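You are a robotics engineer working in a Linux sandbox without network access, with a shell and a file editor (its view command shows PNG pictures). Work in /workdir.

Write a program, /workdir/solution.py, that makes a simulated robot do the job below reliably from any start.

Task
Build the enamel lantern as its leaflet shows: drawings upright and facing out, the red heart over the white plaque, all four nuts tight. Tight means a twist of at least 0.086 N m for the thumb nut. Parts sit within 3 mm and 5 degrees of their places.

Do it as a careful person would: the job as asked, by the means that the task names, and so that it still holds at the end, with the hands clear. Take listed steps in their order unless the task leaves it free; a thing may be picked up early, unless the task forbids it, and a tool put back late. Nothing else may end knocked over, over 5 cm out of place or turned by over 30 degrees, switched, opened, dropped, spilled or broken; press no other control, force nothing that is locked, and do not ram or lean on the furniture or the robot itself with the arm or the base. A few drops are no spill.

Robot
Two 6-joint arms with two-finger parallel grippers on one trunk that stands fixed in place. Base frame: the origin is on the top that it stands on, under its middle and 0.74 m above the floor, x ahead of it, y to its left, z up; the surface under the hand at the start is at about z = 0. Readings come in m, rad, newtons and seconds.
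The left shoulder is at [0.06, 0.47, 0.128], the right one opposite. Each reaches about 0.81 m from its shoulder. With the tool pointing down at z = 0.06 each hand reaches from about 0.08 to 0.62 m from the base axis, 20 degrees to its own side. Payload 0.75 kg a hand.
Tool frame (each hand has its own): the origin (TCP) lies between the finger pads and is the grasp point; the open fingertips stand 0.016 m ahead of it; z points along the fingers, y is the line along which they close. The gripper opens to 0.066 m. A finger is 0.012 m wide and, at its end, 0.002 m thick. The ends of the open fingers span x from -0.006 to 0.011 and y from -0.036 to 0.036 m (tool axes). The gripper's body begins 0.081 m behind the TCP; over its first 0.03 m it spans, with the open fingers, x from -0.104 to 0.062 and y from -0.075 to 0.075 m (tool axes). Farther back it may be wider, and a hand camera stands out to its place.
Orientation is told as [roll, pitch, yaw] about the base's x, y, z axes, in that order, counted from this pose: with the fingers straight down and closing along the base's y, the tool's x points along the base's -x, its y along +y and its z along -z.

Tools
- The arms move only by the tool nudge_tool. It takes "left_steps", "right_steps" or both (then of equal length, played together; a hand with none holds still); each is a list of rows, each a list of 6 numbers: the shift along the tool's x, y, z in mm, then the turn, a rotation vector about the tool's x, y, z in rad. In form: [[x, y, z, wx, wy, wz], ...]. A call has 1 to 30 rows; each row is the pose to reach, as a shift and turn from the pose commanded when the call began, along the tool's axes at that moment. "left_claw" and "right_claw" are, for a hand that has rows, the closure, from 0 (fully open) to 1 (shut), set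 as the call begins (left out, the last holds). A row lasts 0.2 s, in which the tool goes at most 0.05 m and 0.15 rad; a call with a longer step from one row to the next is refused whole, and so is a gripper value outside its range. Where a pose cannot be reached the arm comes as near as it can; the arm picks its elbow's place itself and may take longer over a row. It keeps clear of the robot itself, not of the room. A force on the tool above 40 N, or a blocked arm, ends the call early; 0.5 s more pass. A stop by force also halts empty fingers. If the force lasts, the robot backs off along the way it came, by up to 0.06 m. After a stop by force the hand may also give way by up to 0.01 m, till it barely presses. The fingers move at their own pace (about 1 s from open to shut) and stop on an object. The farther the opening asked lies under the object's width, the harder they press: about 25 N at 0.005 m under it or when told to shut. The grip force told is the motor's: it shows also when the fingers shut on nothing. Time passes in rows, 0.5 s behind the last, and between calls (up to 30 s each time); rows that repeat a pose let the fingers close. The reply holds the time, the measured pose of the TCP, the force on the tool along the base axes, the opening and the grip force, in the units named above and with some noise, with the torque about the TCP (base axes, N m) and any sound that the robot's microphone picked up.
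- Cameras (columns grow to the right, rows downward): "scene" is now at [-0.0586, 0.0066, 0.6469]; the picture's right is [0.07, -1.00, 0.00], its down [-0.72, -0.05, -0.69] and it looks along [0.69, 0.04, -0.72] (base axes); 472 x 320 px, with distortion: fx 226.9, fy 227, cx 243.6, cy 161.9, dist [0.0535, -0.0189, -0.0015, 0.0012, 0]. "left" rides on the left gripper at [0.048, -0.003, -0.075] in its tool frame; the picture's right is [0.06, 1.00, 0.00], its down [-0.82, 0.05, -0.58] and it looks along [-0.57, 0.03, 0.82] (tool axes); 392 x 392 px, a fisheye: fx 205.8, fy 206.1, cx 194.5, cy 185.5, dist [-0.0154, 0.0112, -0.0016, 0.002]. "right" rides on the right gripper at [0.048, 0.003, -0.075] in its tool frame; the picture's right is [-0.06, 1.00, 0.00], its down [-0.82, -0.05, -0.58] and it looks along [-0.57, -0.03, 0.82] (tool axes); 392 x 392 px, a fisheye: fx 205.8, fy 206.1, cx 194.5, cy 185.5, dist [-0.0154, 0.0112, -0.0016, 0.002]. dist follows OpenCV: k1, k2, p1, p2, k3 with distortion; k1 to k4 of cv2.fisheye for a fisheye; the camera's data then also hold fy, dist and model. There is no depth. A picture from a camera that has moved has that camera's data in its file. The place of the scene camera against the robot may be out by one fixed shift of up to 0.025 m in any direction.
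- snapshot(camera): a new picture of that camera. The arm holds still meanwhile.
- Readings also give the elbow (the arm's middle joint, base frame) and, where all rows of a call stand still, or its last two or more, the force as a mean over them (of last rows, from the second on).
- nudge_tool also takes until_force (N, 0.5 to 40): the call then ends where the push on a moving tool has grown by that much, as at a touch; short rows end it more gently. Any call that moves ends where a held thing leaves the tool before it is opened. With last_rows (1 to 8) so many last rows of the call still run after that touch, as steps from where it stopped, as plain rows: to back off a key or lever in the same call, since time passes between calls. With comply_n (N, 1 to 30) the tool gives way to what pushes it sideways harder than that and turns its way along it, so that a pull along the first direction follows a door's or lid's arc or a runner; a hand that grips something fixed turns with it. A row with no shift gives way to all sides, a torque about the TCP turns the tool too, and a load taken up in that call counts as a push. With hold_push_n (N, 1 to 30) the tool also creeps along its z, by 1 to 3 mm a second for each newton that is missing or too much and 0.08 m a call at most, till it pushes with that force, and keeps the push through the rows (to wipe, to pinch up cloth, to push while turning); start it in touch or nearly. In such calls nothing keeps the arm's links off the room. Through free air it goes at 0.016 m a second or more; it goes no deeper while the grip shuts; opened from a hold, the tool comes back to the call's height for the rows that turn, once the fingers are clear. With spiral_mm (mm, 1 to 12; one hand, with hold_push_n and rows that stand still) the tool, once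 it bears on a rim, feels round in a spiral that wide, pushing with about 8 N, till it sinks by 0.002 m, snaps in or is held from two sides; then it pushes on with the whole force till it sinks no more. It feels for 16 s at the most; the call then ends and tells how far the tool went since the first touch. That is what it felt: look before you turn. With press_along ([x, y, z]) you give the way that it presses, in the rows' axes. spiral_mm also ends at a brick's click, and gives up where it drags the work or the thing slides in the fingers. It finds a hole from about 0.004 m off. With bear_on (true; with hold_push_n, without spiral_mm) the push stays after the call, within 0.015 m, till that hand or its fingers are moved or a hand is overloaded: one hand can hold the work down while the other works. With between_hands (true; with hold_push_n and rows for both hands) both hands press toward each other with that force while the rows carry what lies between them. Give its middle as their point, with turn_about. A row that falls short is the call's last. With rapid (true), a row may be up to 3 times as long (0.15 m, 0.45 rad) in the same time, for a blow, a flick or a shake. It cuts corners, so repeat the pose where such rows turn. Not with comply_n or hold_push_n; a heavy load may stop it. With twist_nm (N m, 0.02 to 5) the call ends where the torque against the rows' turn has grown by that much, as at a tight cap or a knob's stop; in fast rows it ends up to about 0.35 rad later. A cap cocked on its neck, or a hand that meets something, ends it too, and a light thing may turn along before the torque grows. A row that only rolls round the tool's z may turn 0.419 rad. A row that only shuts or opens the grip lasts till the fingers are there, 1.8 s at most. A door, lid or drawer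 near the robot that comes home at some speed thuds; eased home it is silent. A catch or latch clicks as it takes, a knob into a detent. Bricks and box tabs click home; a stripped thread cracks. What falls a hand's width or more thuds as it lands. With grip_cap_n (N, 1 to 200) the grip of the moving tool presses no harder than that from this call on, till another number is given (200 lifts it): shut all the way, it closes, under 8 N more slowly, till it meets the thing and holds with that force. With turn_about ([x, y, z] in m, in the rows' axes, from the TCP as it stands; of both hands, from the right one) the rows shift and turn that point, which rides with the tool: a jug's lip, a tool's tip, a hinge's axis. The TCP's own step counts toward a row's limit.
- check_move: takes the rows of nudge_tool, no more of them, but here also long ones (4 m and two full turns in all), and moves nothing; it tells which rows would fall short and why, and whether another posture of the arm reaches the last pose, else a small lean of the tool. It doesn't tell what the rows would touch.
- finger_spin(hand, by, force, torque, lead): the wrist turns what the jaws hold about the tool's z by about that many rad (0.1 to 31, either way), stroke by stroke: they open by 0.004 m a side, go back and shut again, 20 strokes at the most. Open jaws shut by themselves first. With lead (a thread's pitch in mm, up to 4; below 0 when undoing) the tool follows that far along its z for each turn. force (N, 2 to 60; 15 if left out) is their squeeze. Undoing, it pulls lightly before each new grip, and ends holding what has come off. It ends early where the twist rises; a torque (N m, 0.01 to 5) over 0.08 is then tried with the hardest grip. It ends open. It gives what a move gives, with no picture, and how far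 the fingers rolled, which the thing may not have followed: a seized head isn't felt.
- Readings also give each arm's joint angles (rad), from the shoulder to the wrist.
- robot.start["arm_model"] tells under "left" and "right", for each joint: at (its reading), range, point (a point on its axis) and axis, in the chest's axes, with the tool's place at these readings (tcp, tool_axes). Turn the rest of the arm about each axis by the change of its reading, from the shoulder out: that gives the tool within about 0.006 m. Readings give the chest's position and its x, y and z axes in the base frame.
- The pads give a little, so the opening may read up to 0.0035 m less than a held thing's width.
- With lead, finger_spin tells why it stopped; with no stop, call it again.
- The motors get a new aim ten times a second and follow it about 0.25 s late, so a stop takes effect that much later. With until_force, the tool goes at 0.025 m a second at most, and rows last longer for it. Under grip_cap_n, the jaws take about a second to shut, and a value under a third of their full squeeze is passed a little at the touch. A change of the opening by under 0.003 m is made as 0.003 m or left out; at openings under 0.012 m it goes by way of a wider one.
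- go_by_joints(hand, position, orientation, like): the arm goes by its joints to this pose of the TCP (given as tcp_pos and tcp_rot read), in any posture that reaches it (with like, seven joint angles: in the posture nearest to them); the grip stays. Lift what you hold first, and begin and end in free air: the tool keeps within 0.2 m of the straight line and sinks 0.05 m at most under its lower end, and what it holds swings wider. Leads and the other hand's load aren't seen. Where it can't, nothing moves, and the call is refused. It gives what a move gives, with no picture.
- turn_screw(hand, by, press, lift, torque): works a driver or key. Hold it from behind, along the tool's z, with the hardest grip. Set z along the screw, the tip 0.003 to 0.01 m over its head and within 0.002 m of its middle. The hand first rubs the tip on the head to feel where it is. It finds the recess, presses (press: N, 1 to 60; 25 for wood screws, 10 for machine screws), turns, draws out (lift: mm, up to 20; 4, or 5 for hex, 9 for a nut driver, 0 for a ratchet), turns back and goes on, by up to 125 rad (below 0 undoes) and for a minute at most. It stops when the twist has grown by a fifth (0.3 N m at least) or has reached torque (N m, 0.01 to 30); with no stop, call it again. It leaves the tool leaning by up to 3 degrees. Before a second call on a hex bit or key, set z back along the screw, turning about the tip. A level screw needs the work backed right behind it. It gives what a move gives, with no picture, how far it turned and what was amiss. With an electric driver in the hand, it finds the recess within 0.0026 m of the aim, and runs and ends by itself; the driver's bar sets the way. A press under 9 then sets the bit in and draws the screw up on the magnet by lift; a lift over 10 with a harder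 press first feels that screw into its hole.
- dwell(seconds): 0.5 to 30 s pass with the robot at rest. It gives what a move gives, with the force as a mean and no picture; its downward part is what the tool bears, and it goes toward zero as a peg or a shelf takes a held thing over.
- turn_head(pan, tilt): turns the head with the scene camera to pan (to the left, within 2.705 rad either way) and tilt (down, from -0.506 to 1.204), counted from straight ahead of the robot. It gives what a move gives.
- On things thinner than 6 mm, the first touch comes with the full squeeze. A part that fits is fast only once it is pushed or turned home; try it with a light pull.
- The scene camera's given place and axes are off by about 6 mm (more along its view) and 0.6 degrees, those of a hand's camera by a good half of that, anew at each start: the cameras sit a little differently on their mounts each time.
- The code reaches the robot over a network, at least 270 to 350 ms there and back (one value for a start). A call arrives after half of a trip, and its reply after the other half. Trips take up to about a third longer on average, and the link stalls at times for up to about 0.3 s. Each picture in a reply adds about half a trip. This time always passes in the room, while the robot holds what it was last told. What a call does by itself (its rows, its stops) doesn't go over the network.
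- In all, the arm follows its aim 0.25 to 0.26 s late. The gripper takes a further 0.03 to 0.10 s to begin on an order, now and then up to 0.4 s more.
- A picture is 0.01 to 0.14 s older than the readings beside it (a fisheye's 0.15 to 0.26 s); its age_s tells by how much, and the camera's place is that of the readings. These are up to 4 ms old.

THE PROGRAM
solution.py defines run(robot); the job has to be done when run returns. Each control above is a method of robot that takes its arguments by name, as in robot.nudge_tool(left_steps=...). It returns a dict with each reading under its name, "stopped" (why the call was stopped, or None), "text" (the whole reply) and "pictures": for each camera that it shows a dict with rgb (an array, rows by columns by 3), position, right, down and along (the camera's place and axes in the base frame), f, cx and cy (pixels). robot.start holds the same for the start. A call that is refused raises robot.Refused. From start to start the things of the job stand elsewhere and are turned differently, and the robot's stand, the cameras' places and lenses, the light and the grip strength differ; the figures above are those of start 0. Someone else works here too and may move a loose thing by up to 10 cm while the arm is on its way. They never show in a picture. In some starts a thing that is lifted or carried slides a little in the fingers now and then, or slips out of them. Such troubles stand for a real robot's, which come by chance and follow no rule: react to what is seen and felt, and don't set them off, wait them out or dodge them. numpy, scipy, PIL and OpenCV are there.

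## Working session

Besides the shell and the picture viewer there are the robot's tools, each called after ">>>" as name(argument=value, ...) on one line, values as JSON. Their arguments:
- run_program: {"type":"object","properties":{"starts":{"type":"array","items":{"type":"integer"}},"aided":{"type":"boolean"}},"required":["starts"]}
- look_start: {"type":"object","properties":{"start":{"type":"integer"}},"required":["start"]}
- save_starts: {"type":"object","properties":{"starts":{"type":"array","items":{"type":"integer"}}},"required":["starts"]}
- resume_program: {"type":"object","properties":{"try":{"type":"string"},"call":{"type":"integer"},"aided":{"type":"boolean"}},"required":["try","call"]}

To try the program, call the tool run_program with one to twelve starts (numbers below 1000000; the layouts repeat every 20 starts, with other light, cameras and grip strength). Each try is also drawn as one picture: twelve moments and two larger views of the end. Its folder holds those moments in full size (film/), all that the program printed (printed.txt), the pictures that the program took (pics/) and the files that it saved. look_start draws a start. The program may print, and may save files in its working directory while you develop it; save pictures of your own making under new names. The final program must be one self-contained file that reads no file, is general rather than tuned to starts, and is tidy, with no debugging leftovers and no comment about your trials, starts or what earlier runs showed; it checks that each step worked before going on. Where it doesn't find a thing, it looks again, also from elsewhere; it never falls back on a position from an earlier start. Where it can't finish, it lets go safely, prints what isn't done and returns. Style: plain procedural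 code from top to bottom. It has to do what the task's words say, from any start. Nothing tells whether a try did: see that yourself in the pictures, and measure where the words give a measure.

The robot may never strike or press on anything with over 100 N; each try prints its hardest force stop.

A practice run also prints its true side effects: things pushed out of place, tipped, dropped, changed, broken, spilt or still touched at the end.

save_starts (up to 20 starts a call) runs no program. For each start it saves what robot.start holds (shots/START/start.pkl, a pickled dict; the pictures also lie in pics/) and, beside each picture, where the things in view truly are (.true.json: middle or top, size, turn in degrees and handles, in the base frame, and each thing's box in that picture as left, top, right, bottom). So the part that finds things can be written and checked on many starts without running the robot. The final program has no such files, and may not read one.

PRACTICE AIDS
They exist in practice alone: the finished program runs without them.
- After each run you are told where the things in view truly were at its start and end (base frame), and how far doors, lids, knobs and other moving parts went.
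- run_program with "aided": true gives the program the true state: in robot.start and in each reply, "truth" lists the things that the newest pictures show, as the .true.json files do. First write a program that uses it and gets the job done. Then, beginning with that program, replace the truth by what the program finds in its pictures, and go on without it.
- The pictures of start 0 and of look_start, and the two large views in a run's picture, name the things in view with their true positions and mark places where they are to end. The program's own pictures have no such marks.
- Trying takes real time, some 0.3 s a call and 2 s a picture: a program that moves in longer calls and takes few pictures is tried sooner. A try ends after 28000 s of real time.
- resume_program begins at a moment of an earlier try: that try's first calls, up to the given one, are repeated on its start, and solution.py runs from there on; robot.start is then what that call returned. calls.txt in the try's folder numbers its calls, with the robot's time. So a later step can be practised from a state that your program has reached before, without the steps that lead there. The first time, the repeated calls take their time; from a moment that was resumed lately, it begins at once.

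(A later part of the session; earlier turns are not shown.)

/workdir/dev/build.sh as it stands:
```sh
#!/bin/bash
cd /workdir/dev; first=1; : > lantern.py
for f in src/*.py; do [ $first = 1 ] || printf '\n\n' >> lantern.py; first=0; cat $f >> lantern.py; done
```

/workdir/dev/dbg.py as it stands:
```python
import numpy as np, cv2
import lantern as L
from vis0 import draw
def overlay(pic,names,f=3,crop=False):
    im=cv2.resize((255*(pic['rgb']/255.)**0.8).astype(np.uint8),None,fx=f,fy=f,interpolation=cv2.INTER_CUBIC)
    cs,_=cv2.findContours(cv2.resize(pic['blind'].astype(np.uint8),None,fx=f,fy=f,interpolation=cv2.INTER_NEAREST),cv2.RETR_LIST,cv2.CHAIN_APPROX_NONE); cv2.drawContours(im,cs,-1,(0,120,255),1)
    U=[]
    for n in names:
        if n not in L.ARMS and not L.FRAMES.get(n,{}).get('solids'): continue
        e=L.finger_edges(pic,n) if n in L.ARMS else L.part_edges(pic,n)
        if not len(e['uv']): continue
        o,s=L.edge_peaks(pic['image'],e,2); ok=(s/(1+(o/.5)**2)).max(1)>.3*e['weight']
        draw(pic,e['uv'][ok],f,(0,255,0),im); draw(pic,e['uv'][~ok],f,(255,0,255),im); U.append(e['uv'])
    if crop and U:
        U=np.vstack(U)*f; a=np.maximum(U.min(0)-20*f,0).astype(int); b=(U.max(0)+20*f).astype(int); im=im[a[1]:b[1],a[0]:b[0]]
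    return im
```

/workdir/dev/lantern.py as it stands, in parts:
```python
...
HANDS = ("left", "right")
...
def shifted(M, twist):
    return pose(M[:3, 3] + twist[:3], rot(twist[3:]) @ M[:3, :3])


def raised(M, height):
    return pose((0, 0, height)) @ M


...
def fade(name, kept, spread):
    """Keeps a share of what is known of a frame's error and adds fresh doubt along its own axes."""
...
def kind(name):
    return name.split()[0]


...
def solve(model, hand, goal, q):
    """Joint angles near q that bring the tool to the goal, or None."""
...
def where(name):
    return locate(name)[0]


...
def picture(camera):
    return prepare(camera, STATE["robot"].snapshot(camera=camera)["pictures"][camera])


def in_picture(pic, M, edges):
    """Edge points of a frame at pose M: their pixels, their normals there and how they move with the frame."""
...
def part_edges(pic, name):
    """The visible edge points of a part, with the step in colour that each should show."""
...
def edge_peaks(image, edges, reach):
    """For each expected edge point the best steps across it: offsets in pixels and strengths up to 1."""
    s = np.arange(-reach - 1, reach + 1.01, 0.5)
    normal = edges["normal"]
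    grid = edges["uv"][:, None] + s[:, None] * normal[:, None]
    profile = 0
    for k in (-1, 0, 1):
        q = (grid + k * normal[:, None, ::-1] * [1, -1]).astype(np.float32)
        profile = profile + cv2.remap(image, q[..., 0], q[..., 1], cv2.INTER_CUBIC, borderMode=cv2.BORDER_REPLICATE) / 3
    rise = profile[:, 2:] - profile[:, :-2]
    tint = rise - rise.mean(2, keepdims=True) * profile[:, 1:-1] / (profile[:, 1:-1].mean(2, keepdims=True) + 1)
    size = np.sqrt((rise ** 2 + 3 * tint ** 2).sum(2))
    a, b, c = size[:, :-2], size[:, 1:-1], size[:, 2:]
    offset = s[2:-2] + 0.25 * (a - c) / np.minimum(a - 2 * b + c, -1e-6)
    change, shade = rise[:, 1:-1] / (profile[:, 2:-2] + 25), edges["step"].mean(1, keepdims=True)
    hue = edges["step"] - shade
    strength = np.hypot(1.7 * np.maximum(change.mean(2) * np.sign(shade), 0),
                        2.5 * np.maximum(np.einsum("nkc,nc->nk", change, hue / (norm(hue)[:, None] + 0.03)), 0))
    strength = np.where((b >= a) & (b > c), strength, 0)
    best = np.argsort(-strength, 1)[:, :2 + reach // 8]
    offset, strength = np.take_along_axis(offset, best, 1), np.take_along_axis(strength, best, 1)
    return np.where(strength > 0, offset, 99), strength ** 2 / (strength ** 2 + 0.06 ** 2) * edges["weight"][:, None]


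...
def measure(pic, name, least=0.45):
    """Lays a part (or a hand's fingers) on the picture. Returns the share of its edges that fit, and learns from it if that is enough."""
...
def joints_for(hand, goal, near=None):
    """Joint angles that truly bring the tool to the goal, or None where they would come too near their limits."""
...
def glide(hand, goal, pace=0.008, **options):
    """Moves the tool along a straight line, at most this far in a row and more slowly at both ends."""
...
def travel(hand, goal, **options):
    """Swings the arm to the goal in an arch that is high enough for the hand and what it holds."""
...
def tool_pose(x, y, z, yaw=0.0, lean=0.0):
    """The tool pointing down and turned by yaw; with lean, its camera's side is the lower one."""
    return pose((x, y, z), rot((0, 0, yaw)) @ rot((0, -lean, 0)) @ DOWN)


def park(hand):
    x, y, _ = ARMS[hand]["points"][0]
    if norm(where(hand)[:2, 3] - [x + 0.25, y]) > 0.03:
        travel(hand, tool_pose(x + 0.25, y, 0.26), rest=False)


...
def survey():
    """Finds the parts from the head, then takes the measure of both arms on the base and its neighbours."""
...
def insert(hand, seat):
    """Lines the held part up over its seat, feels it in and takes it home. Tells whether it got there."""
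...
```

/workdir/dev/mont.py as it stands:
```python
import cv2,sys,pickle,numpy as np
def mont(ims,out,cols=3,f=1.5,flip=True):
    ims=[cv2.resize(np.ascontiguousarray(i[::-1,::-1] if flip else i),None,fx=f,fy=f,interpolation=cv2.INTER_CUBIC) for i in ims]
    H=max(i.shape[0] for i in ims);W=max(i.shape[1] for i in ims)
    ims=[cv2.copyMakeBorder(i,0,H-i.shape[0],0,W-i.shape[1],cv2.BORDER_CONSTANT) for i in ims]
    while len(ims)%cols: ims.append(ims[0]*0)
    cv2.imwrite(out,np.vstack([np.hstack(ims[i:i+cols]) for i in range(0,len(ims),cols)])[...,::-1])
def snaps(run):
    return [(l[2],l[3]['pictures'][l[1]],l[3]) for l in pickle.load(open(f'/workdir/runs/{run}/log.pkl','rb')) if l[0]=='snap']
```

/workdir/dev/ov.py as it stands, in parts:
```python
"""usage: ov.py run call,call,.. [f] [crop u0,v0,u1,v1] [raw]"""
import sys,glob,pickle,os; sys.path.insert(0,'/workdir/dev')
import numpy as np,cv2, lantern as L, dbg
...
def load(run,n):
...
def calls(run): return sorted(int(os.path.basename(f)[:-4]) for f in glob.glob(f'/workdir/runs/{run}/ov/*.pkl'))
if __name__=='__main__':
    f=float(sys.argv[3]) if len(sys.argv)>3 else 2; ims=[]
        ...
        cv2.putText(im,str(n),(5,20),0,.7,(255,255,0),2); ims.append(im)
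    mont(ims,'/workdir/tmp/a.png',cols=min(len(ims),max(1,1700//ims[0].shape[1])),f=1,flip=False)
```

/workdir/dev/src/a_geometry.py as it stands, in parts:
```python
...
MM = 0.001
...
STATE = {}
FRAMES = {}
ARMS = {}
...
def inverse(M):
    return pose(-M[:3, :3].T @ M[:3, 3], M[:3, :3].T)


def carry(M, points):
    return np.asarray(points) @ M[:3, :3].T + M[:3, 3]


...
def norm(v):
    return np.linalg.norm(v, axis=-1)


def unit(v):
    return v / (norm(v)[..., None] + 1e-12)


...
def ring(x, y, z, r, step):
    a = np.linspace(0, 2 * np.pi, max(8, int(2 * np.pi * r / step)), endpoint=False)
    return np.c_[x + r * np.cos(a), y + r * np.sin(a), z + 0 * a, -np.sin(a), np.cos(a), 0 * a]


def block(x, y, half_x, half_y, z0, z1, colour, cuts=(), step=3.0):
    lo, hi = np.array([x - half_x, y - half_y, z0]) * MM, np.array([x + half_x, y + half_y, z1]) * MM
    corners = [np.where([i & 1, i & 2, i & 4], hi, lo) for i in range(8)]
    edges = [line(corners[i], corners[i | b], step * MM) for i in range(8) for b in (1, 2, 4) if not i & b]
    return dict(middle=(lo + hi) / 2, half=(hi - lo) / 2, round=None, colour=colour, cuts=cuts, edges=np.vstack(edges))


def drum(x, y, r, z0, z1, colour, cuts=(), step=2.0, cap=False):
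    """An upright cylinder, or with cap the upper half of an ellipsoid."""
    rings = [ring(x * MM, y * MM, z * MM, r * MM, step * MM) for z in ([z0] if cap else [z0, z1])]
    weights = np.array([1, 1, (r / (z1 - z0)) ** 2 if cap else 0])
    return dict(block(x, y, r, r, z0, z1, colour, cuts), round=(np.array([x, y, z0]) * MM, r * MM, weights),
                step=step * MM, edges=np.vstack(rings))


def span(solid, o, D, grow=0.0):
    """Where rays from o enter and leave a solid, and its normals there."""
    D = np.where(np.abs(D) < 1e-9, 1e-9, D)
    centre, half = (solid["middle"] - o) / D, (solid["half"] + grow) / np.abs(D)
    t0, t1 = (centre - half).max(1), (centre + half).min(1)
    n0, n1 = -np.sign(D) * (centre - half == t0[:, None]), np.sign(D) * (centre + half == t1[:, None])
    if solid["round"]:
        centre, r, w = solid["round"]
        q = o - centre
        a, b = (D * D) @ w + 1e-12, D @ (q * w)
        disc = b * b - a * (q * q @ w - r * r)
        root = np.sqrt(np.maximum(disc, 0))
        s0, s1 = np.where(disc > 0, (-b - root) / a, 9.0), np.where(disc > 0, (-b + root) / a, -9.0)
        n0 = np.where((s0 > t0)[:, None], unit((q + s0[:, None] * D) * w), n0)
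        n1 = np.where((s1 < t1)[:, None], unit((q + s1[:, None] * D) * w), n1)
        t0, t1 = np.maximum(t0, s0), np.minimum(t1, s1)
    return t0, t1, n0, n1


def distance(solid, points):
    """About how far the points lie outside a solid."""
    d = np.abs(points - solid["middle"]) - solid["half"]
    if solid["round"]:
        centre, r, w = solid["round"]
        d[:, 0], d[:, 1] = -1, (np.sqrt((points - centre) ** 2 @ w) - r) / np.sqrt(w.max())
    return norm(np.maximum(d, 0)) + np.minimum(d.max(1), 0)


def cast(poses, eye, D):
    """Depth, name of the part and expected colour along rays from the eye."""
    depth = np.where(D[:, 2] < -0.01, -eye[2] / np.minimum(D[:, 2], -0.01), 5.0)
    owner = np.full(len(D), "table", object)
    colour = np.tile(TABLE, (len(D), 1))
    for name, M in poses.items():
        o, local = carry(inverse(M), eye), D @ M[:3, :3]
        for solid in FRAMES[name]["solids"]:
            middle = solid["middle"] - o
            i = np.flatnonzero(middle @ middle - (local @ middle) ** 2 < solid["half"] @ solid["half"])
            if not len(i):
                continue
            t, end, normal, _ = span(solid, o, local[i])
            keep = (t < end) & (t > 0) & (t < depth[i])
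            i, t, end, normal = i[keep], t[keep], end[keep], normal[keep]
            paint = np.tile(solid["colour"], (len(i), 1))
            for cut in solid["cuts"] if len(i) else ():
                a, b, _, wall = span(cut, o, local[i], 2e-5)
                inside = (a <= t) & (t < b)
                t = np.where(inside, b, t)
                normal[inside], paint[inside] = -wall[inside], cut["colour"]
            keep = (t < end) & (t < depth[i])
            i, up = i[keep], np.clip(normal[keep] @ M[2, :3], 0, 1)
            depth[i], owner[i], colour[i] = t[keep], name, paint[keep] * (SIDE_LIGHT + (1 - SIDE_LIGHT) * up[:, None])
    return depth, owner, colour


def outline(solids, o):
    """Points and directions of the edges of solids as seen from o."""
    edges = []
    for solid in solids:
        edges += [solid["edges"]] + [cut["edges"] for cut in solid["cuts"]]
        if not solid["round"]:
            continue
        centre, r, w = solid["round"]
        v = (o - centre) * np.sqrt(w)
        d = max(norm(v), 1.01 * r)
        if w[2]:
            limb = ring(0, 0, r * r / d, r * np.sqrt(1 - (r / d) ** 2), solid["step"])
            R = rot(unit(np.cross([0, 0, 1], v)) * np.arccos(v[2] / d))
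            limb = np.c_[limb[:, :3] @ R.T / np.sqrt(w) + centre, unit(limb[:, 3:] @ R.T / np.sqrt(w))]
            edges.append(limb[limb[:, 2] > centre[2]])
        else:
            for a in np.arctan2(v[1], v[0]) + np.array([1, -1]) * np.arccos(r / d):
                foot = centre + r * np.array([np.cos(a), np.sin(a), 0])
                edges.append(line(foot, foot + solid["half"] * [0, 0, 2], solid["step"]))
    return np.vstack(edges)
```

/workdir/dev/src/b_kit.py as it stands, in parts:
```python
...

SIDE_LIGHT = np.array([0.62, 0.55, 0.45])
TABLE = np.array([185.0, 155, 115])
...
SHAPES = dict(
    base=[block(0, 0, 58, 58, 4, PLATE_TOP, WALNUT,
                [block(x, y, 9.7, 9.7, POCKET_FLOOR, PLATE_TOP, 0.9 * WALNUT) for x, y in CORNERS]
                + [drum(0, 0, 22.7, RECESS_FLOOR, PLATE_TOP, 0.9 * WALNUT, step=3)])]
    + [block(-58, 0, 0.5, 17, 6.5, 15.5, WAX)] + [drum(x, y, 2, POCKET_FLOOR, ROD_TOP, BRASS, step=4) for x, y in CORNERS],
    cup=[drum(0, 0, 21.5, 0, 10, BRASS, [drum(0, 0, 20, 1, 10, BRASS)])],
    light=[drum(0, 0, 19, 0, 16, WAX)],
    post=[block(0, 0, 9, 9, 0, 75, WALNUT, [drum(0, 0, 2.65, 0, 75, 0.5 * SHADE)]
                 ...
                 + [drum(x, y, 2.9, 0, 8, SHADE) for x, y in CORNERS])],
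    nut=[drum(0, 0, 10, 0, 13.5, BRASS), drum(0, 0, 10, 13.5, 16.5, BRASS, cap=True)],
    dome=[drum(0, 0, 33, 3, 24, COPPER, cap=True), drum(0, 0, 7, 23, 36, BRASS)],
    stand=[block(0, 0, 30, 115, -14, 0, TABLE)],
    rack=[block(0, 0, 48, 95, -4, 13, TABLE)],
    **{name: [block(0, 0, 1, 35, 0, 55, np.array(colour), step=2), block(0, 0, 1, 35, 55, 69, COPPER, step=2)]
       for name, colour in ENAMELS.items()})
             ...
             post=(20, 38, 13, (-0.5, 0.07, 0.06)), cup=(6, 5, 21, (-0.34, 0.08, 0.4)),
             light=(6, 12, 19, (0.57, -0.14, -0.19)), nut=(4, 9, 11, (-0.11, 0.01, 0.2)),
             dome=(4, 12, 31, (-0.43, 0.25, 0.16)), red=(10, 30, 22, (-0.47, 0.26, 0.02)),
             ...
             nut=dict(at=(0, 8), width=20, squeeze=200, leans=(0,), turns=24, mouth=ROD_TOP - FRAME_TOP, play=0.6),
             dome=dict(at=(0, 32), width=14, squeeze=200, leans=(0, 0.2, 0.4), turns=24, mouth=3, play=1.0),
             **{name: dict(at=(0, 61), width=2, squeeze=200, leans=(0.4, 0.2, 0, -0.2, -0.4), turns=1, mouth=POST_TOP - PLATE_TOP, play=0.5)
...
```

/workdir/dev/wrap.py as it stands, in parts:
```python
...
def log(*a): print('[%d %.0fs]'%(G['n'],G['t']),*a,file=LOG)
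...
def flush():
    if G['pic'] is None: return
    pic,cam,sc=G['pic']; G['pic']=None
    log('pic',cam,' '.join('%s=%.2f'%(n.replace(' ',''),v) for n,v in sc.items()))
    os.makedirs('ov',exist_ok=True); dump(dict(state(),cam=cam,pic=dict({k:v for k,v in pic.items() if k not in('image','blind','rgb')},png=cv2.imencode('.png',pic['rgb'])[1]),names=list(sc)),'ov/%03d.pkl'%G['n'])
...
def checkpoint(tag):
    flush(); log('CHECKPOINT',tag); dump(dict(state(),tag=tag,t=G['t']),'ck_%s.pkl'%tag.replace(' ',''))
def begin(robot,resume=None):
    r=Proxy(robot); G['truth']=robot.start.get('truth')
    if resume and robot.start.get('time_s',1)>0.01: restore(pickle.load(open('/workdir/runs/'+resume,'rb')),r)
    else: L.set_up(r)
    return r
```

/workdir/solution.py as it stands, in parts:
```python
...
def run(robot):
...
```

```bash
cd /workdir; sed -n '/CHECKPOINT survey/,$p' runs/008_start9/log.txt | cut -c1-200 | head -120
```

```text
[30 71s] CHECKPOINT survey
[30 71s] base[-2.1 -0.5 -0. ] frame[-2.9 -0.9  0. ] dome[-4.  -4.   3.8] light[ 0.1  0.6 -0.2] cup[-2.1 -0.3 -0.2] red[-1.8 -2.7  0. ] blue[-6.2 -1.   0. ] green[-4.  -1.5  0. ] yellow[-4.2 -0.6  0. ]
[31 73s] travel l 8 at [301.7 389.5 112.3] miss [ 1.7 -1.5  3.3] dq [-3.  -7.6 -5.5  9.1 -0.9 -4. ] F [1.  0.4 2.4] op 66.0
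[32 77s] glide l 11 at [301.1 389.7  62.3] miss [ 1.1 -1.3  3.3] dq [-4.5 -9.2 -4.4 12.2  4.1 -3.8] F [ 1.   0.7 -0.4] op 66.0
[33 77s] pic left dome=0.61
[34 80s] glide l 9 at [300.8 391.5 110.2] miss [0.7 0.6 1.3] dq [-2.2 -6.5  1.2 -1.2 -3.8  1.6] F [-1.1  1.4 -2.1] op 66.0
[36 88s] travel l 26 at [274.  381.8 101.3] miss [1.6 0.8 1.3] dq [-10.9  -4.4  -1.8  -2.5  -5.3  -7.9] F [ 2.6 -2.7  1.2] op 66.0
[37 91s] glide l 10 at [274.2 382.8  50. ] miss [1.9 1.7 0.3] dq [-12.9   2.3  -2.2  -5.1  -1.5  -8.4] F [-0.4  0.8 -1. ] op 66.0
[38 91s] pic left dome=0.26
[39 95s] glide l 10 at [271.3 380.4 100.6] miss [-0.9 -0.8  0.9] dq [ 9.9 -6.1  3.2 -3.3  4.1  8.4] F [-0.6 -0.2 -3.7] op 66.0
[40 99s] travel l 18 at [203.5 214.3 107.8] miss [-3.6 -1.4 -2.9] dq [17.4  8.   2.4 -6.6 -0.9 10.9] F [-2.7  4.1 -1.6] op 66.0
[41 102s] glide l 9 at [206.  216.   59.1] miss [-1.1  0.3 -1.7] dq [ 5.9  4.4  1.7 -5.2 -0.5 10.2] F [ 1.8 -1.9 -1.1] op 66.0
[42 102s] pic left light=0.92
[43 106s] glide l 10 at [205.1 215.8 110.8] miss [-2.  0. -0.] dq [ 7.9 -3.4  3.8 -3.  -0.4  5.2] F [-1.2 -0.2 -3.9] op 66.0
[45 112s] travel l 22 at [175.1 207.9 102.3] miss [ 0.2  2.7 -2.6] dq [-2.8  3.8  6.   4.5 -0.6 -8. ] F [0.  0.8 1.1] op 66.0
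[46 116s] glide l 9 at [174.6 206.3  53.2] miss [-0.4  1.  -1.7] dq [ 0.8  7.6 -0.8  3.1  3.3 -2.5] F [-0.7 -1.8 -1.6] op 66.0
[47 116s] pic left light=0.77
[48 119s] glide l 10 at [174.2 206.3 104.8] miss [-0.8  1.  -0.1] dq [ 3.9 -0.7  3.6 -0.5  2.7  1.4] F [ 0.3  1.9 -2.6] op 66.0
[49 122s] travel l 6 at [177.6 228.   96.2] miss [1.2 2.8 0.8] dq [-3.1 -7.8  4.5  4.4  3.9 -0.4] F [-0.3 -3.1 -0.9] op 66.0
[50 125s] glide l 10 at [178.3 227.4  45.3] miss [ 1.8  2.1 -0.1] dq [-5.7  0.6  2.4  1.4  2.7 -4.3] F [-0.7 -0.6 -1.8] op 66.0
[51 125s] pic left light=0.73
[52 129s] glide l 10 at [176.  225.1  97.1] miss [-0.3 -0.2  1.5] dq [ -0.1 -12.2   2.4  -0.3  -4.9  -0.6] F [ 0.4  0.5 -3.6] op 66.0
[54 135s] travel l 22 at [216.9 139.3 113.7] miss [-0.9 -1.5  2.8] dq [ 6.8 -6.8 -1.4 -5.2 -1.7  7.1] F [-2.6  3.4 -1.4] op 66.0
[55 139s] glide l 10 at [217.9 139.3  62.9] miss [ 0.1 -1.5  2. ] dq [ 4.  -4.9 -1.2 -4.6 -3.   3.8] F [-1.8  2.  -0.4] op 66.0
[56 139s] pic left cup=0.46
[57 142s] glide l 9 at [216.7 140.4 110.5] miss [-1.1 -0.4 -0.3] dq [ 4.6  1.1 -0.4 -2.5  1.2 -0.4] F [-0.4 -0.4 -3.5] op 66.0
[59 148s] travel l 21 at [185.6 149.4  93.7] miss [0.7 1.9 1.4] dq [-1.7 -8.   4.6  1.6  1.5 -0.1] F [ 0.5 -1.3  2.2] op 66.0
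[60 152s] glide l 10 at [185.9 149.2  41.1] miss [ 1.   1.6 -1.2] dq [-2.3  2.3  4.8 -3.8 -0.1  2.2] F [-1.2  1.3 -1.6] op 66.0
[61 152s] pic left cup=0.29
[62 155s] glide l 10 at [183.8 147.8  92.7] miss [-1.   0.3  0.3] dq [ 2.1 -4.8  2.3  2.8 -2.8 -4.3] F [-0.4  1.  -3.9] op 66.0
[64 161s] travel l 21 at [143.  285.3 112.3] miss [-0.3 -1.7  3.6] dq [  7.1 -13.2  -3.9  -1.8   0.9  -1.3] F [ 0.7 -4.1  1.4] op 66.0
[65 165s] glide l 11 at [144.6 284.4  60.9] miss [ 1.2 -2.6  2.2] dq [ 2.7 -7.3 -3.8 -2.8 -4.6  4.4] F [ 0.4 -2.  -1.6] op 66.0
[66 165s] pic left nut1=0.70
[67 168s] glide l 9 at [142.4 287.7 109. ] miss [-1.   0.7  0.5] dq [ 2.5 -8.7  4.5  0.6 -0.7 -4.8] F [-0.9 -0.4 -3.3] op 66.0
[69 175s] travel l 23 at [112.2 280.   99.8] miss [ 0.2  3.5 -1.8] dq [3.7 5.9 8.9 2.1 4.1 2.5] F [2.1 1.7 0.3] op 66.0
[70 178s] glide l 10 at [113.  279.2  49.9] miss [ 1.   2.8 -1.7] dq [-1.1  8.8  5.2  0.7  1.6  4.1] F [0.2 1.9 0.4] op 66.0
[71 178s] pic left nut1=0.58
[72 182s] glide l 10 at [111.4 277.2 103.4] miss [-0.4  1.   1.6] dq [  1.7 -13.7   2.8   2.8   0.8 -11.4] F [-0.1 -0.2 -2.9] op 66.0
[73 184s] travel l 7 at [114.  296.2  93.8] miss [0.1 0.5 1. ] dq [ -3.6 -11.8  -1.7   5.    1.3  -8.7] F [-1.6 -2.8 -1.5] op 66.0
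[74 186s] !! nudge_tool None [('left hand out of reach, approached as far as the arm can', "row 6 (row 6: the arm would meet the robot's body; short by 0.004 m and 0.0 rad)")]
[74 186s] glide l 10 at [114.  294.6  64.9] miss [ 0.2 -0.2 22.3] dq [  -6.6 -116.6  -18.5   34.6   75.5 -119.8] F [-0.3 -2.2  3.6] op 65.5
[75 186s] pic left nut1=0.59
[76 189s] glide l 6 at [112.2 298.7  93.1] miss [-1.6  3.   0.3] dq [ 11.8 -22.1   4.8  16.    2.2  -7.4] F [ 0.8  0.4 -3. ] op 66.0
[78 196s] travel l 23 at [247.  198.7 152.3] miss [-3.1 -1.4  2.2] dq [  2.2 -10.9   4.5  13.2  -3.9 -17.6] F [ 0.5 -0.7  0. ] op 66.0
[78 196s] CHECKPOINT cup
[78 196s] plan cup ('left', array([ 219.5,  140.3,   25.8,    0. ,    0. , -261.8]))
[79 200s] travel l 5 at [220.7 141.6  69.7] miss [ 1.2  1.3 -0.9] dq [-2.9  3.3 -0.7 -3.5  3.3 -2.9] F [ 0.4  0.8 -0.2] op 66.0
[80 200s] PICK FAILED
[80 200s] cpu 8.541457838000001
[80 200s] pic left cup=0.40
```

```bash
cd /workdir; cat > dev/ovc.py <<'E'
"""usage: ovc.py run call:name,... [size] [cols]; crops round a part: raw and overlay"""
import sys; sys.path.insert(0,'/workdir/dev')
from ov import *
def crop(pic,names,size,raw=False,margin=8):
    uv=np.vstack([L.in_picture(pic,L.where(n),np.vstack([s['edges'] for s in L.FRAMES[n]['solids']]))['uv'] for n in names[:1]]); uv=np.clip(uv,0,391)
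    c=((uv.min(0)+uv.max(0))/2); r=(uv.max(0)-uv.min(0)).max()/2+margin; f=int(size/2/r)+1
    im=dbg.overlay(pic,[] if raw else names,f); im=cv2.copyMakeBorder(im,*[200*f]*4,0); a=((c-r+200)*f).astype(int); b=((c+r+200)*f).astype(int)
    return np.ascontiguousarray(cv2.resize(im[a[1]:b[1],a[0]:b[0]],(size,size),interpolation=cv2.INTER_AREA)[::-1,::-1])
if __name__=='__main__':
    ims=[]; size=int(sys.argv[3]) if len(sys.argv)>3 else 330
    for item in sys.argv[2].split(','):
        *run,n,name=item.split(':'); pic,d=load(run[0] if run else sys.argv[1],int(n)); raw=name.endswith('!'); names=name.rstrip('!').replace('_',' ').split('+')
        im=crop(pic,names,size,raw); cv2.putText(im,n,(5,20),0,.6,(255,255,0),2); ims.append(im)
    mont(ims,'/workdir/tmp/a.png',cols=min(len(ims),int(sys.argv[4]) if len(sys.argv)>4 else 1600//size),f=1,flip=False)
E
python dev/ovc.py 008_start9 33:dome,38:dome,42:light,47:light,51:light,56:cup,61:cup,80:cup,66:nut_1,71:nut_1,75:nut_1,38:dome! 380
```

```text
(no output)
```

View /workdir/tmp/a.png

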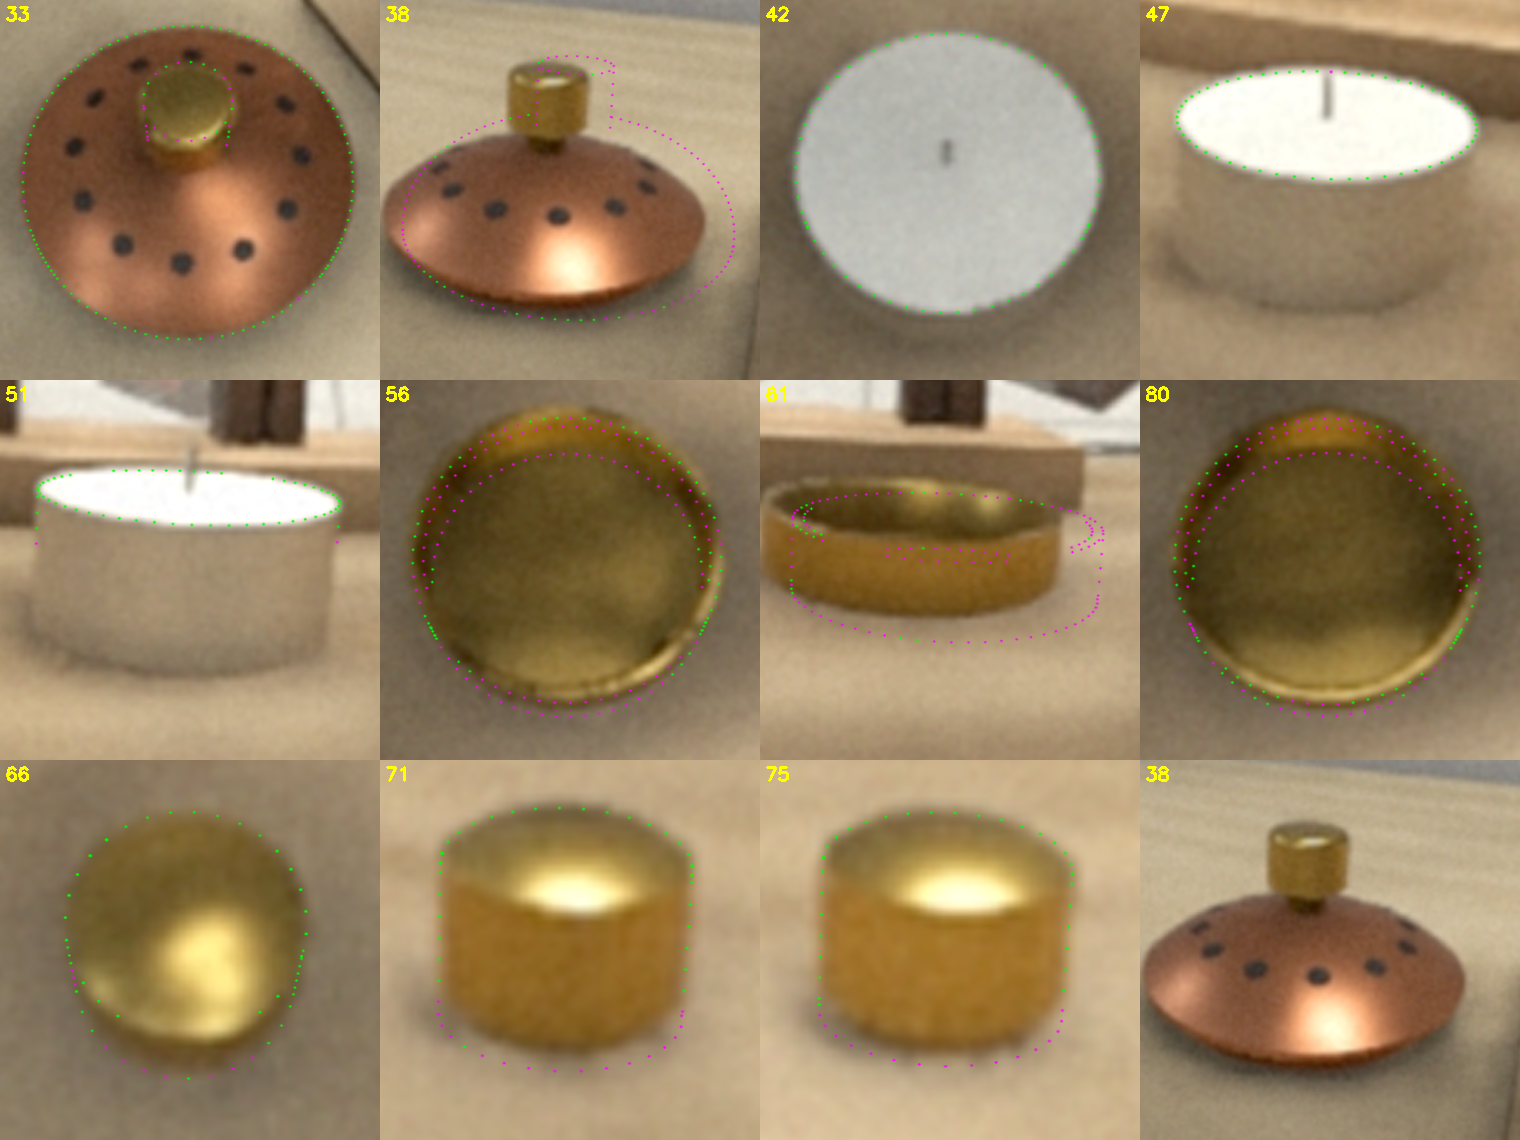

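```bash
cd /workdir; python - <<'E'
p='dev/src/a_geometry.py'; s=open(p).read()
a=s.index('def drum('); b=s.index('def span(')
s=s[:a]+'''def drum(x, y, r, z0, z1, colour, cuts=(), step=2.0, cap=False):
    """An upright cylinder, or with cap the part of a ball that stands on the same circle and is as high."""
    rings = [ring(x * MM, y * MM, z * MM, r * MM, step * MM) for z in ([z0] if cap else [z0, z1])]
    radius = (r * r / (z1 - z0) + z1 - z0) / 2 if cap else r
    return dict(block(x, y, r, r, z0, z1, colour, cuts), step=step * MM, edges=np.vstack(rings),
                round=(np.array([x, y, z1 - radius if cap else z0]) * MM, radius * MM, np.array([1, 1, 1.0 * cap])))


'''+s[b:]
s=s.replace("(np.sqrt((points - centre) ** 2 @ w) - r) / np.sqrt(w.max())","np.sqrt((points - centre) ** 2 @ w) - r")
s=s.replace('''    colour = np.tile(TABLE, (len(D), 1))''','''    colour = np.tile(TABLE[1], (len(D), 1))''')
s=s.replace('''np.tile(solid["colour"], (len(i), 1))''','''np.tile(solid["colour"], (len(i), 1, 1))''')
s=s.replace('''            i, up = i[keep], np.clip(normal[keep] @ M[2, :3], 0, 1)
            depth[i], owner[i], colour[i] = t[keep], name, paint[keep] * (SIDE_LIGHT + (1 - SIDE_LIGHT) * up[:, None])''','''            i, up = i[keep], np.clip(normal[keep] @ M[2, :3], 0, 1)[:, None]
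            depth[i], owner[i], colour[i] = t[keep], name, paint[keep, 0] * (1 - up) + paint[keep, 1] * up''')
s=s.replace("v = (o - centre) * np.sqrt(w)","v = (o - centre) * w")
s=s.replace('''            limb = np.c_[limb[:, :3] @ R.T / np.sqrt(w) + centre, unit(limb[:, 3:] @ R.T / np.sqrt(w))]
            edges.append(limb[limb[:, 2] > centre[2]])''','''            limb = np.c_[limb[:, :3] @ R.T + centre, limb[:, 3:] @ R.T]
            edges.append(limb[limb[:, 2] > solid["middle"][2] - solid["half"][2]])''')
open(p,'w').write(s)
p='dev/src/b_kit.py'; s=open(p).read()
a=s.index('SIDE_LIGHT ='); b=s.index('POSTS =')
s=s[:a]+'''# Colours of an upright face and of a top face.
TABLE = np.array([[125.0, 90, 55], [185, 155, 115]])
WALNUT = np.array([[65.0, 42, 31], [105, 76, 68]])
SHADE = np.array([[25.0, 14, 8], [45, 28, 20]])
WAX = np.array([[165.0, 142, 112], [240, 238, 235]])
BRASS = np.array([[140.0, 100, 20]] * 2)
COPPER = np.array([[135.0, 65, 35]] * 2)
ENAMELS = dict(red=[125.0, 38, 22], yellow=[140.0, 110, 25], blue=[70.0, 85, 120], green=[60.0, 100, 45])

'''+s[b:]
s=s.replace("np.array(colour), step=2)","np.array([colour] * 2), step=2)")
s=s.replace("cup=[drum(0, 0, 21.5, 0, 10, BRASS, [drum(0, 0, 20, 1, 10, BRASS)])]","cup=[drum(0, 0, 21.5, 0, 10, BRASS)]")
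open(p,'w').write(s)
E
bash dev/build.sh; cat > dev/fitshape.py <<'E'
import sys; sys.path.insert(0,'/workdir/dev')
from ov import *; from lantern import *; from ovc import crop
from scipy.optimize import least_squares
def fitshape(name,make,p0,views,free,rot_sd=4,tr_sd=5):
    """alternate: match edges, then Gauss-Newton on shape + per-view pose"""
    p=np.array(p0,float); V=[]
    for run,n in views:
        pic,d=load(run,n); SHAPES[kind(name)]=FRAMES[name]['solids']=make(p); fade(name,1,[tr_sd]*3+[rot_sd]*3); measure(pic,name,0)
        V.append([pic,(dict(STATE),{k:dict(v) for k,v in FRAMES.items()},dict(ARMS))])
    for it in range(8):
        A=np.eye(len(free))/9; b=(np.array(p0)-p)[free]/9; sc=[]; ims=[]
        for pic,(S,F,AR) in V:
            STATE.update(S); FRAMES.clear(); FRAMES.update(F); ARMS.update(AR); FRAMES[name]['solids']=make(p); fade(name,1,[1,1,1,.1,.1,.1]); sc.append(measure(pic,name,0)); S.update(STATE)
            e=part_edges(pic,name); o,s=edge_peaks(pic['image'],e,3); k=(s/(1+(o/1.)**2)).argmax(1); r=np.arange(len(k)); o,s=o[r,k],s[r,k]; w=s/(1+(o/(1.2 if it<4 else .6))**2)**2*4
            M=where(name); eye=carry(inverse(M),where(pic['lens'])[:3,3]); cols=[]
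            for j in free:
                q=p.copy(); q[j]+=.2; e0=in_picture(pic,M,outline(make(p),eye)); e1=in_picture(pic,M,outline(make(q),eye))
                i0=norm(e['uv'][:,None]-e0['uv']).argmin(1)
                d=e1['uv'][None]-e['uv'][:,None]; dn=(d*e1['normal'][None]).sum(2); cost=norm(d)*.3+abs(dn)+5*(1-abs(e['normal']@e1['normal'].T))+300*abs(e['depth'][:,None]-e1['depth'])
                i=cost.argmin(1); n_=unit(e['normal']+e1['normal'][i]*np.sign((e['normal']*e1['normal'][i]).sum(1))[:,None]); cols.append((d[r,i]*n_).sum(1)/.2)
            Js=np.array(cols).T; Jp=e['slope']*np.array([tr_sd]*3+[rot_sd]*3)*MM
            N=np.linalg.inv(Jp.T*w@Jp+np.eye(6)); W=np.diag(w)-(Jp.T*w).T@N@(Jp.T*w); A+=Js.T@W@Js; b+=Js.T@W@o
            if it==7: ims.append(crop(pic,[name],320))
        p[free]+=np.clip(np.linalg.solve(A,b),-1.5,1.5)
    print(name,p,'sd',np.sqrt(np.diag(np.linalg.inv(A))),'scores',np.array(sc)); return ims
if __name__=='__main__':
    R='008_start9'; ims=[]
    ims+=fitshape('dome',lambda p:[drum(0,0,p[0],p[1],p[2],COPPER,cap=True),drum(0,0,p[0],p[1]-p[7],p[1],COPPER),drum(0,0,p[3],p[4],p[5],BRASS,step=1.5),drum(0,0,p[6],p[2]-1,p[4],BRASS)],[33,7,21,7,26,36,3,1],[(R,33),(R,38),('004_x',0)][:2],[1,2,3,4,7])
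    WAX[0]=[130,115,100]
    ims+=fitshape('light',lambda p:[drum(0,0,p[0],0,p[1],WAX)],[19,18],[(R,42),(R,47),(R,51)],[1])
    ims+=fitshape('cup',lambda p:[drum(0,0,p[0],0,p[1],BRASS)],[21.5,10],[(R,56),(R,61),(R,80)],[1])
    ims+=fitshape('nut 1',lambda p:[drum(0,0,p[0],p[3],p[1],BRASS,step=1),drum(0,0,p[0],p[1],p[2],BRASS,cap=True,step=1)],[10,14,16.5,1],[(R,66),(R,71),(R,75)],[1,3])
    mont(ims,'/workdir/tmp/a.png',cols=4,f=1,flip=False)
E
python dev/fitshape.py
```

```text
dome [33.    7.86 20.52  7.85 25.91 36.    3.    2.38] sd [0.14 0.22 0.06 0.22 0.27] scores [0.82 0.73]
light [19.   18.06] sd [0.12] scores [0.67 0.65 0.69]
cup [21.5   9.08] sd [0.23] scores [0.57 0.62 0.54]
nut 1 [10.   12.77 16.5   0.15] sd [0.16 0.16] scores [0.77 0.83 0.76]
```

View /workdir/tmp/a.png

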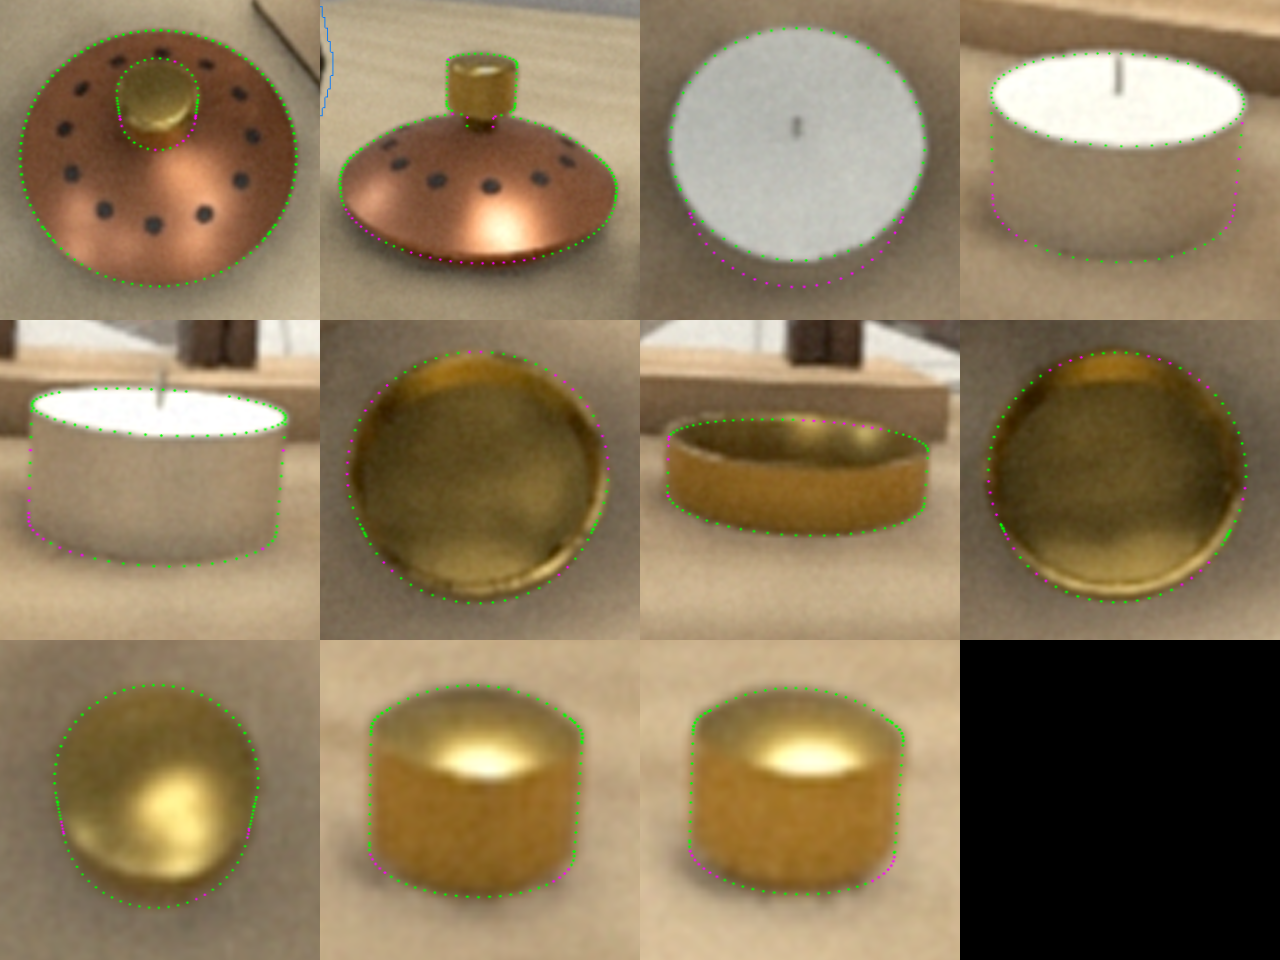

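```bash
cd /workdir; python - <<'E'
p='dev/src/b_kit.py'; s=open(p).read()
s=s.replace("light=[drum(0, 0, 19, 0, 16, WAX)]","light=[drum(0, 0, 19, 0, 18, WAX)]")
s=s.replace("nut=[drum(0, 0, 10, 0, 13.5, BRASS), drum(0, 0, 10, 13.5, 16.5, BRASS, cap=True)]","nut=[drum(0, 0, 10, 0.7, 12.8, BRASS, step=1.5), drum(0, 0, 10, 12.8, 16.5, BRASS, step=1.5, cap=True)]")
s=s.replace("dome=[drum(0, 0, 33, 3, 24, COPPER, cap=True), drum(0, 0, 7, 23, 36, BRASS)]","dome=[drum(0, 0, 33, 6, 8, COPPER), drum(0, 0, 33, 8, 20.5, COPPER, cap=True), drum(0, 0, 3, 20, 26, BRASS),\n          drum(0, 0, 8, 26, 36, BRASS, step=1.5)]")
s=s.replace("at=(0, 32), width=14","at=(0, 32), width=16").replace("turns=24, mouth=3,","turns=24, mouth=6,")
s=s.replace("light=(6, 12, 19,","light=(6, 15, 19,")
open(p,'w').write(s)
p='dev/src/d_seeing.py'; s=open(p).read()
a=s.index('    rise = profile[:, 2:]'); b=s.index('    a, b, c = size')
s=s[:a]+'''    shade = edges["step"].mean(1, keepdims=True)
    hue = edges["step"] - shade
    rise = profile[:, 2:] - profile[:, :-2]
    tint = norm(np.cross(profile[:, 2:], profile[:, :-2])) / (cv2.blur(norm(profile), (13, 1))[:, 1:-1] + 1)
    size = np.hypot(norm(rise), tint * (1 + 6 * norm(hue)[:, None]))
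'''+s[b:]
s=s.replace('''    change, shade = rise[:, 1:-1] / (profile[:, 2:-2] + 25), edges["step"].mean(1, keepdims=True)
    hue = edges["step"] - shade
''','''    change = rise[:, 1:-1] / (profile[:, 2:-2] + 25)
''')
open(p,'w').write(s)
E
bash dev/build.sh; python dev/fitshape.py
cat > solution.py <<'E'
import sys; sys.path.insert(0,'/workdir/dev')
from wrap import *
from lantern import *
def run(robot):
    r=begin(robot); t0=time.process_time(); R=np.random.default_rng(3)
    try:
        L.survey(); checkpoint('survey')
        for h in HANDS:
            k=0; side=ARMS[h]['side']
            while k<14:
                yaw=side*R.uniform(-2.6,1.0); lean=R.uniform(-.2,.8); d=R.uniform(.12,.19)
                M=tool_pose(0,0,0,yaw,lean); view=M[:3,:3]@unit(np.array([-.3,0,.95])); M[:3,3]=where('base')[:3,3]+[0,0,.03]+R.normal(size=3)*[.02,.02,0]-view*(d+.08)-M[:3,:3]@[.048,0,-.075]
                q=joints_for(h,M)
                if q is None or joints_for(h,raised(M,.03),q) is None or M[2,3]<.135 or norm(M[:2,3]-.2*M[:2,2])<.17 or norm(M[:2,3]-.08*M[:2,2])<.19: continue
                k+=1; L.travel(h,raised(M,.03))
                for j in range(3):
                    if j==1: L.glide(h,M)
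                    if j==2: L.glide(h,shifted(M,np.r_[R.normal(size=2)*.002,.003,0,0,0]))
                    pic=L.picture(h); fade(h,1,[2,2,2,8,8,8] if j==0 else [.5,.5,.5,3,3,3]); L.measure(pic,'base')
            L.park(h)
    except Exception: log(traceback.format_exc())
    flush()
E
```

```text
dome [33.    7.9  20.55  7.81 25.97 36.    3.    2.44] sd [0.14 0.22 0.06 0.21 0.27] scores [0.82 0.74]
light [19.   18.07] sd [0.12] scores [0.67 0.65 0.69]
cup [21.5   9.03] sd [0.22] scores [0.56 0.66 0.59]
nut 1 [10.   12.79 16.5   0.29] sd [0.16 0.16] scores [0.81 0.83 0.76]
```

>>> run_program(starts=[2,8])

```text
start 2: the program ran to its end; ended at 373 s after 208 calls; force stops 0; side effects: none; picture: runs/009_start2/film.png
truly, at the start (base frame, m): lantern base middle [0.243, -0.037, 0.057], turned -90.0 degrees; candle cup middle [0.264, 0.088, 0.011], turned 90.0 degrees; tea light middle [0.241, 0.168, 0.015], turned -64.0 degrees; grooved post middle [0.354, 0.077, 0.058], turned -90.0 degrees; grooved post middle [0.354, 0.137, 0.058], turned -90.0 degrees; grooved post middle [0.355, 0.197, 0.058], turned -90.0 degrees; grooved post middle [0.355, 0.257, 0.058], turned -90.0 degrees; red heart panel middle [0.359, -0.278, 0.045], turned -90.0 degrees; yellow star panel middle [0.294, -0.177, 0.045], turned -90.0 degrees; green leaf panel middle [0.293, -0.277, 0.045], turned -90.0 degrees; blue flower panel middle [0.36, -0.178, 0.045], turned -90.0 degrees; top frame middle [0.191, -0.221, 0.019], turned -90.0 degrees; copper dome middle [0.232, 0.27, 0.024], turned -14.0 degrees; thumb nut middle [0.179, 0.079, 0.014], turned 90.0 degrees; thumb nut middle [0.179, 0.139, 0.014], turned 90.0 degrees; thumb nut middle [0.18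, 0.199, 0.014], turned 90.0 degrees
truly, at the end (base frame, m): lantern base middle [0.243, -0.037, 0.057], turned -90.0 degrees; candle cup middle [0.264, 0.088, 0.011], turned 90.0 degrees; tea light middle [0.241, 0.168, 0.015], turned -64.0 degrees; grooved post middle [0.354, 0.077, 0.058], turned -90.0 degrees; grooved post middle [0.354, 0.137, 0.058], turned -90.0 degrees; grooved post middle [0.355, 0.197, 0.058], turned -90.0 degrees; grooved post middle [0.355, 0.257, 0.058], turned -90.0 degrees; red heart panel middle [0.359, -0.278, 0.045], turned -90.0 degrees; yellow star panel middle [0.294, -0.177, 0.045], turned -90.0 degrees; green leaf panel middle [0.293, -0.277, 0.045], turned -90.0 degrees; blue flower panel middle [0.36, -0.178, 0.045], turned -90.0 degrees; top frame middle [0.191, -0.221, 0.019], turned -90.0 degrees; copper dome middle [0.232, 0.27, 0.024], turned -14.0 degrees; thumb nut middle [0.179, 0.079, 0.014], turned 90.0 degrees; thumb nut middle [0.179, 0.139, 0.014], turned 90.0 degrees; thumb nut middle [0.18, 0.199, 0.014], turned 90.0 degrees

start 8: the program ran to its end; ended at 366 s after 206 calls; force stops 0; side effects: none; picture: runs/009_start8/film.png
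truly, at the start (base frame, m): lantern base middle [0.237, -0.045, 0.057], turned -89.0 degrees; candle cup middle [0.255, 0.08, 0.011], turned 91.0 degrees; tea light middle [0.238, 0.189, 0.015], turned 11.0 degrees; grooved post middle [0.345, 0.071, 0.058], turned -89.0 degrees; grooved post middle [0.345, 0.131, 0.058], turned -89.0 degrees; grooved post middle [0.344, 0.191, 0.058], turned -89.0 degrees; grooved post middle [0.343, 0.251, 0.058], turned -89.0 degrees; red heart panel middle [0.358, -0.284, 0.045], turned -89.0 degrees; yellow star panel middle [0.291, -0.184, 0.045], turned -89.0 degrees; green leaf panel middle [0.292, -0.284, 0.045], turned -89.0 degrees; blue flower panel middle [0.357, -0.184, 0.045], turned -89.0 degrees; top frame middle [0.189, -0.231, 0.019], turned -89.0 degrees; copper dome middle [0.162, 0.351, 0.018], turned -40.0 degrees; thumb nut middle [0.17, 0.069, 0.014], turned 91.0 degrees; thumb nut middle [0.17, 0.129, 0.014], turned 91.0 degrees; thumb nut middle [0.286, 0.17, 0.014], turned 158.0 degrees
truly, at the end (base frame, m): lantern base middle [0.237, -0.045, 0.057], turned -89.0 degrees; candle cup middle [0.255, 0.08, 0.011], turned 91.0 degrees; tea light middle [0.238, 0.189, 0.015], turned 11.0 degrees; grooved post middle [0.345, 0.071, 0.058], turned -89.0 degrees; grooved post middle [0.345, 0.131, 0.058], turned -89.0 degrees; grooved post middle [0.344, 0.191, 0.058], turned -89.0 degrees; grooved post middle [0.343, 0.251, 0.058], turned -89.0 degrees; red heart panel middle [0.358, -0.284, 0.045], turned -89.0 degrees; yellow star panel middle [0.291, -0.184, 0.045], turned -89.0 degrees; green leaf panel middle [0.292, -0.284, 0.045], turned -89.0 degrees; blue flower panel middle [0.357, -0.184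, 0.045], turned -89.0 degrees; top frame middle [0.189, -0.231, 0.019], turned -89.0 degrees; copper dome middle [0.162, 0.351, 0.018], turned -40.0 degrees; thumb nut middle [0.17, 0.069, 0.014], turned 91.0 degrees; thumb nut middle [0.17, 0.129, 0.014], turned 91.0 degrees; thumb nut middle [0.286, 0.17, 0.014], turned 158.0 degrees
```

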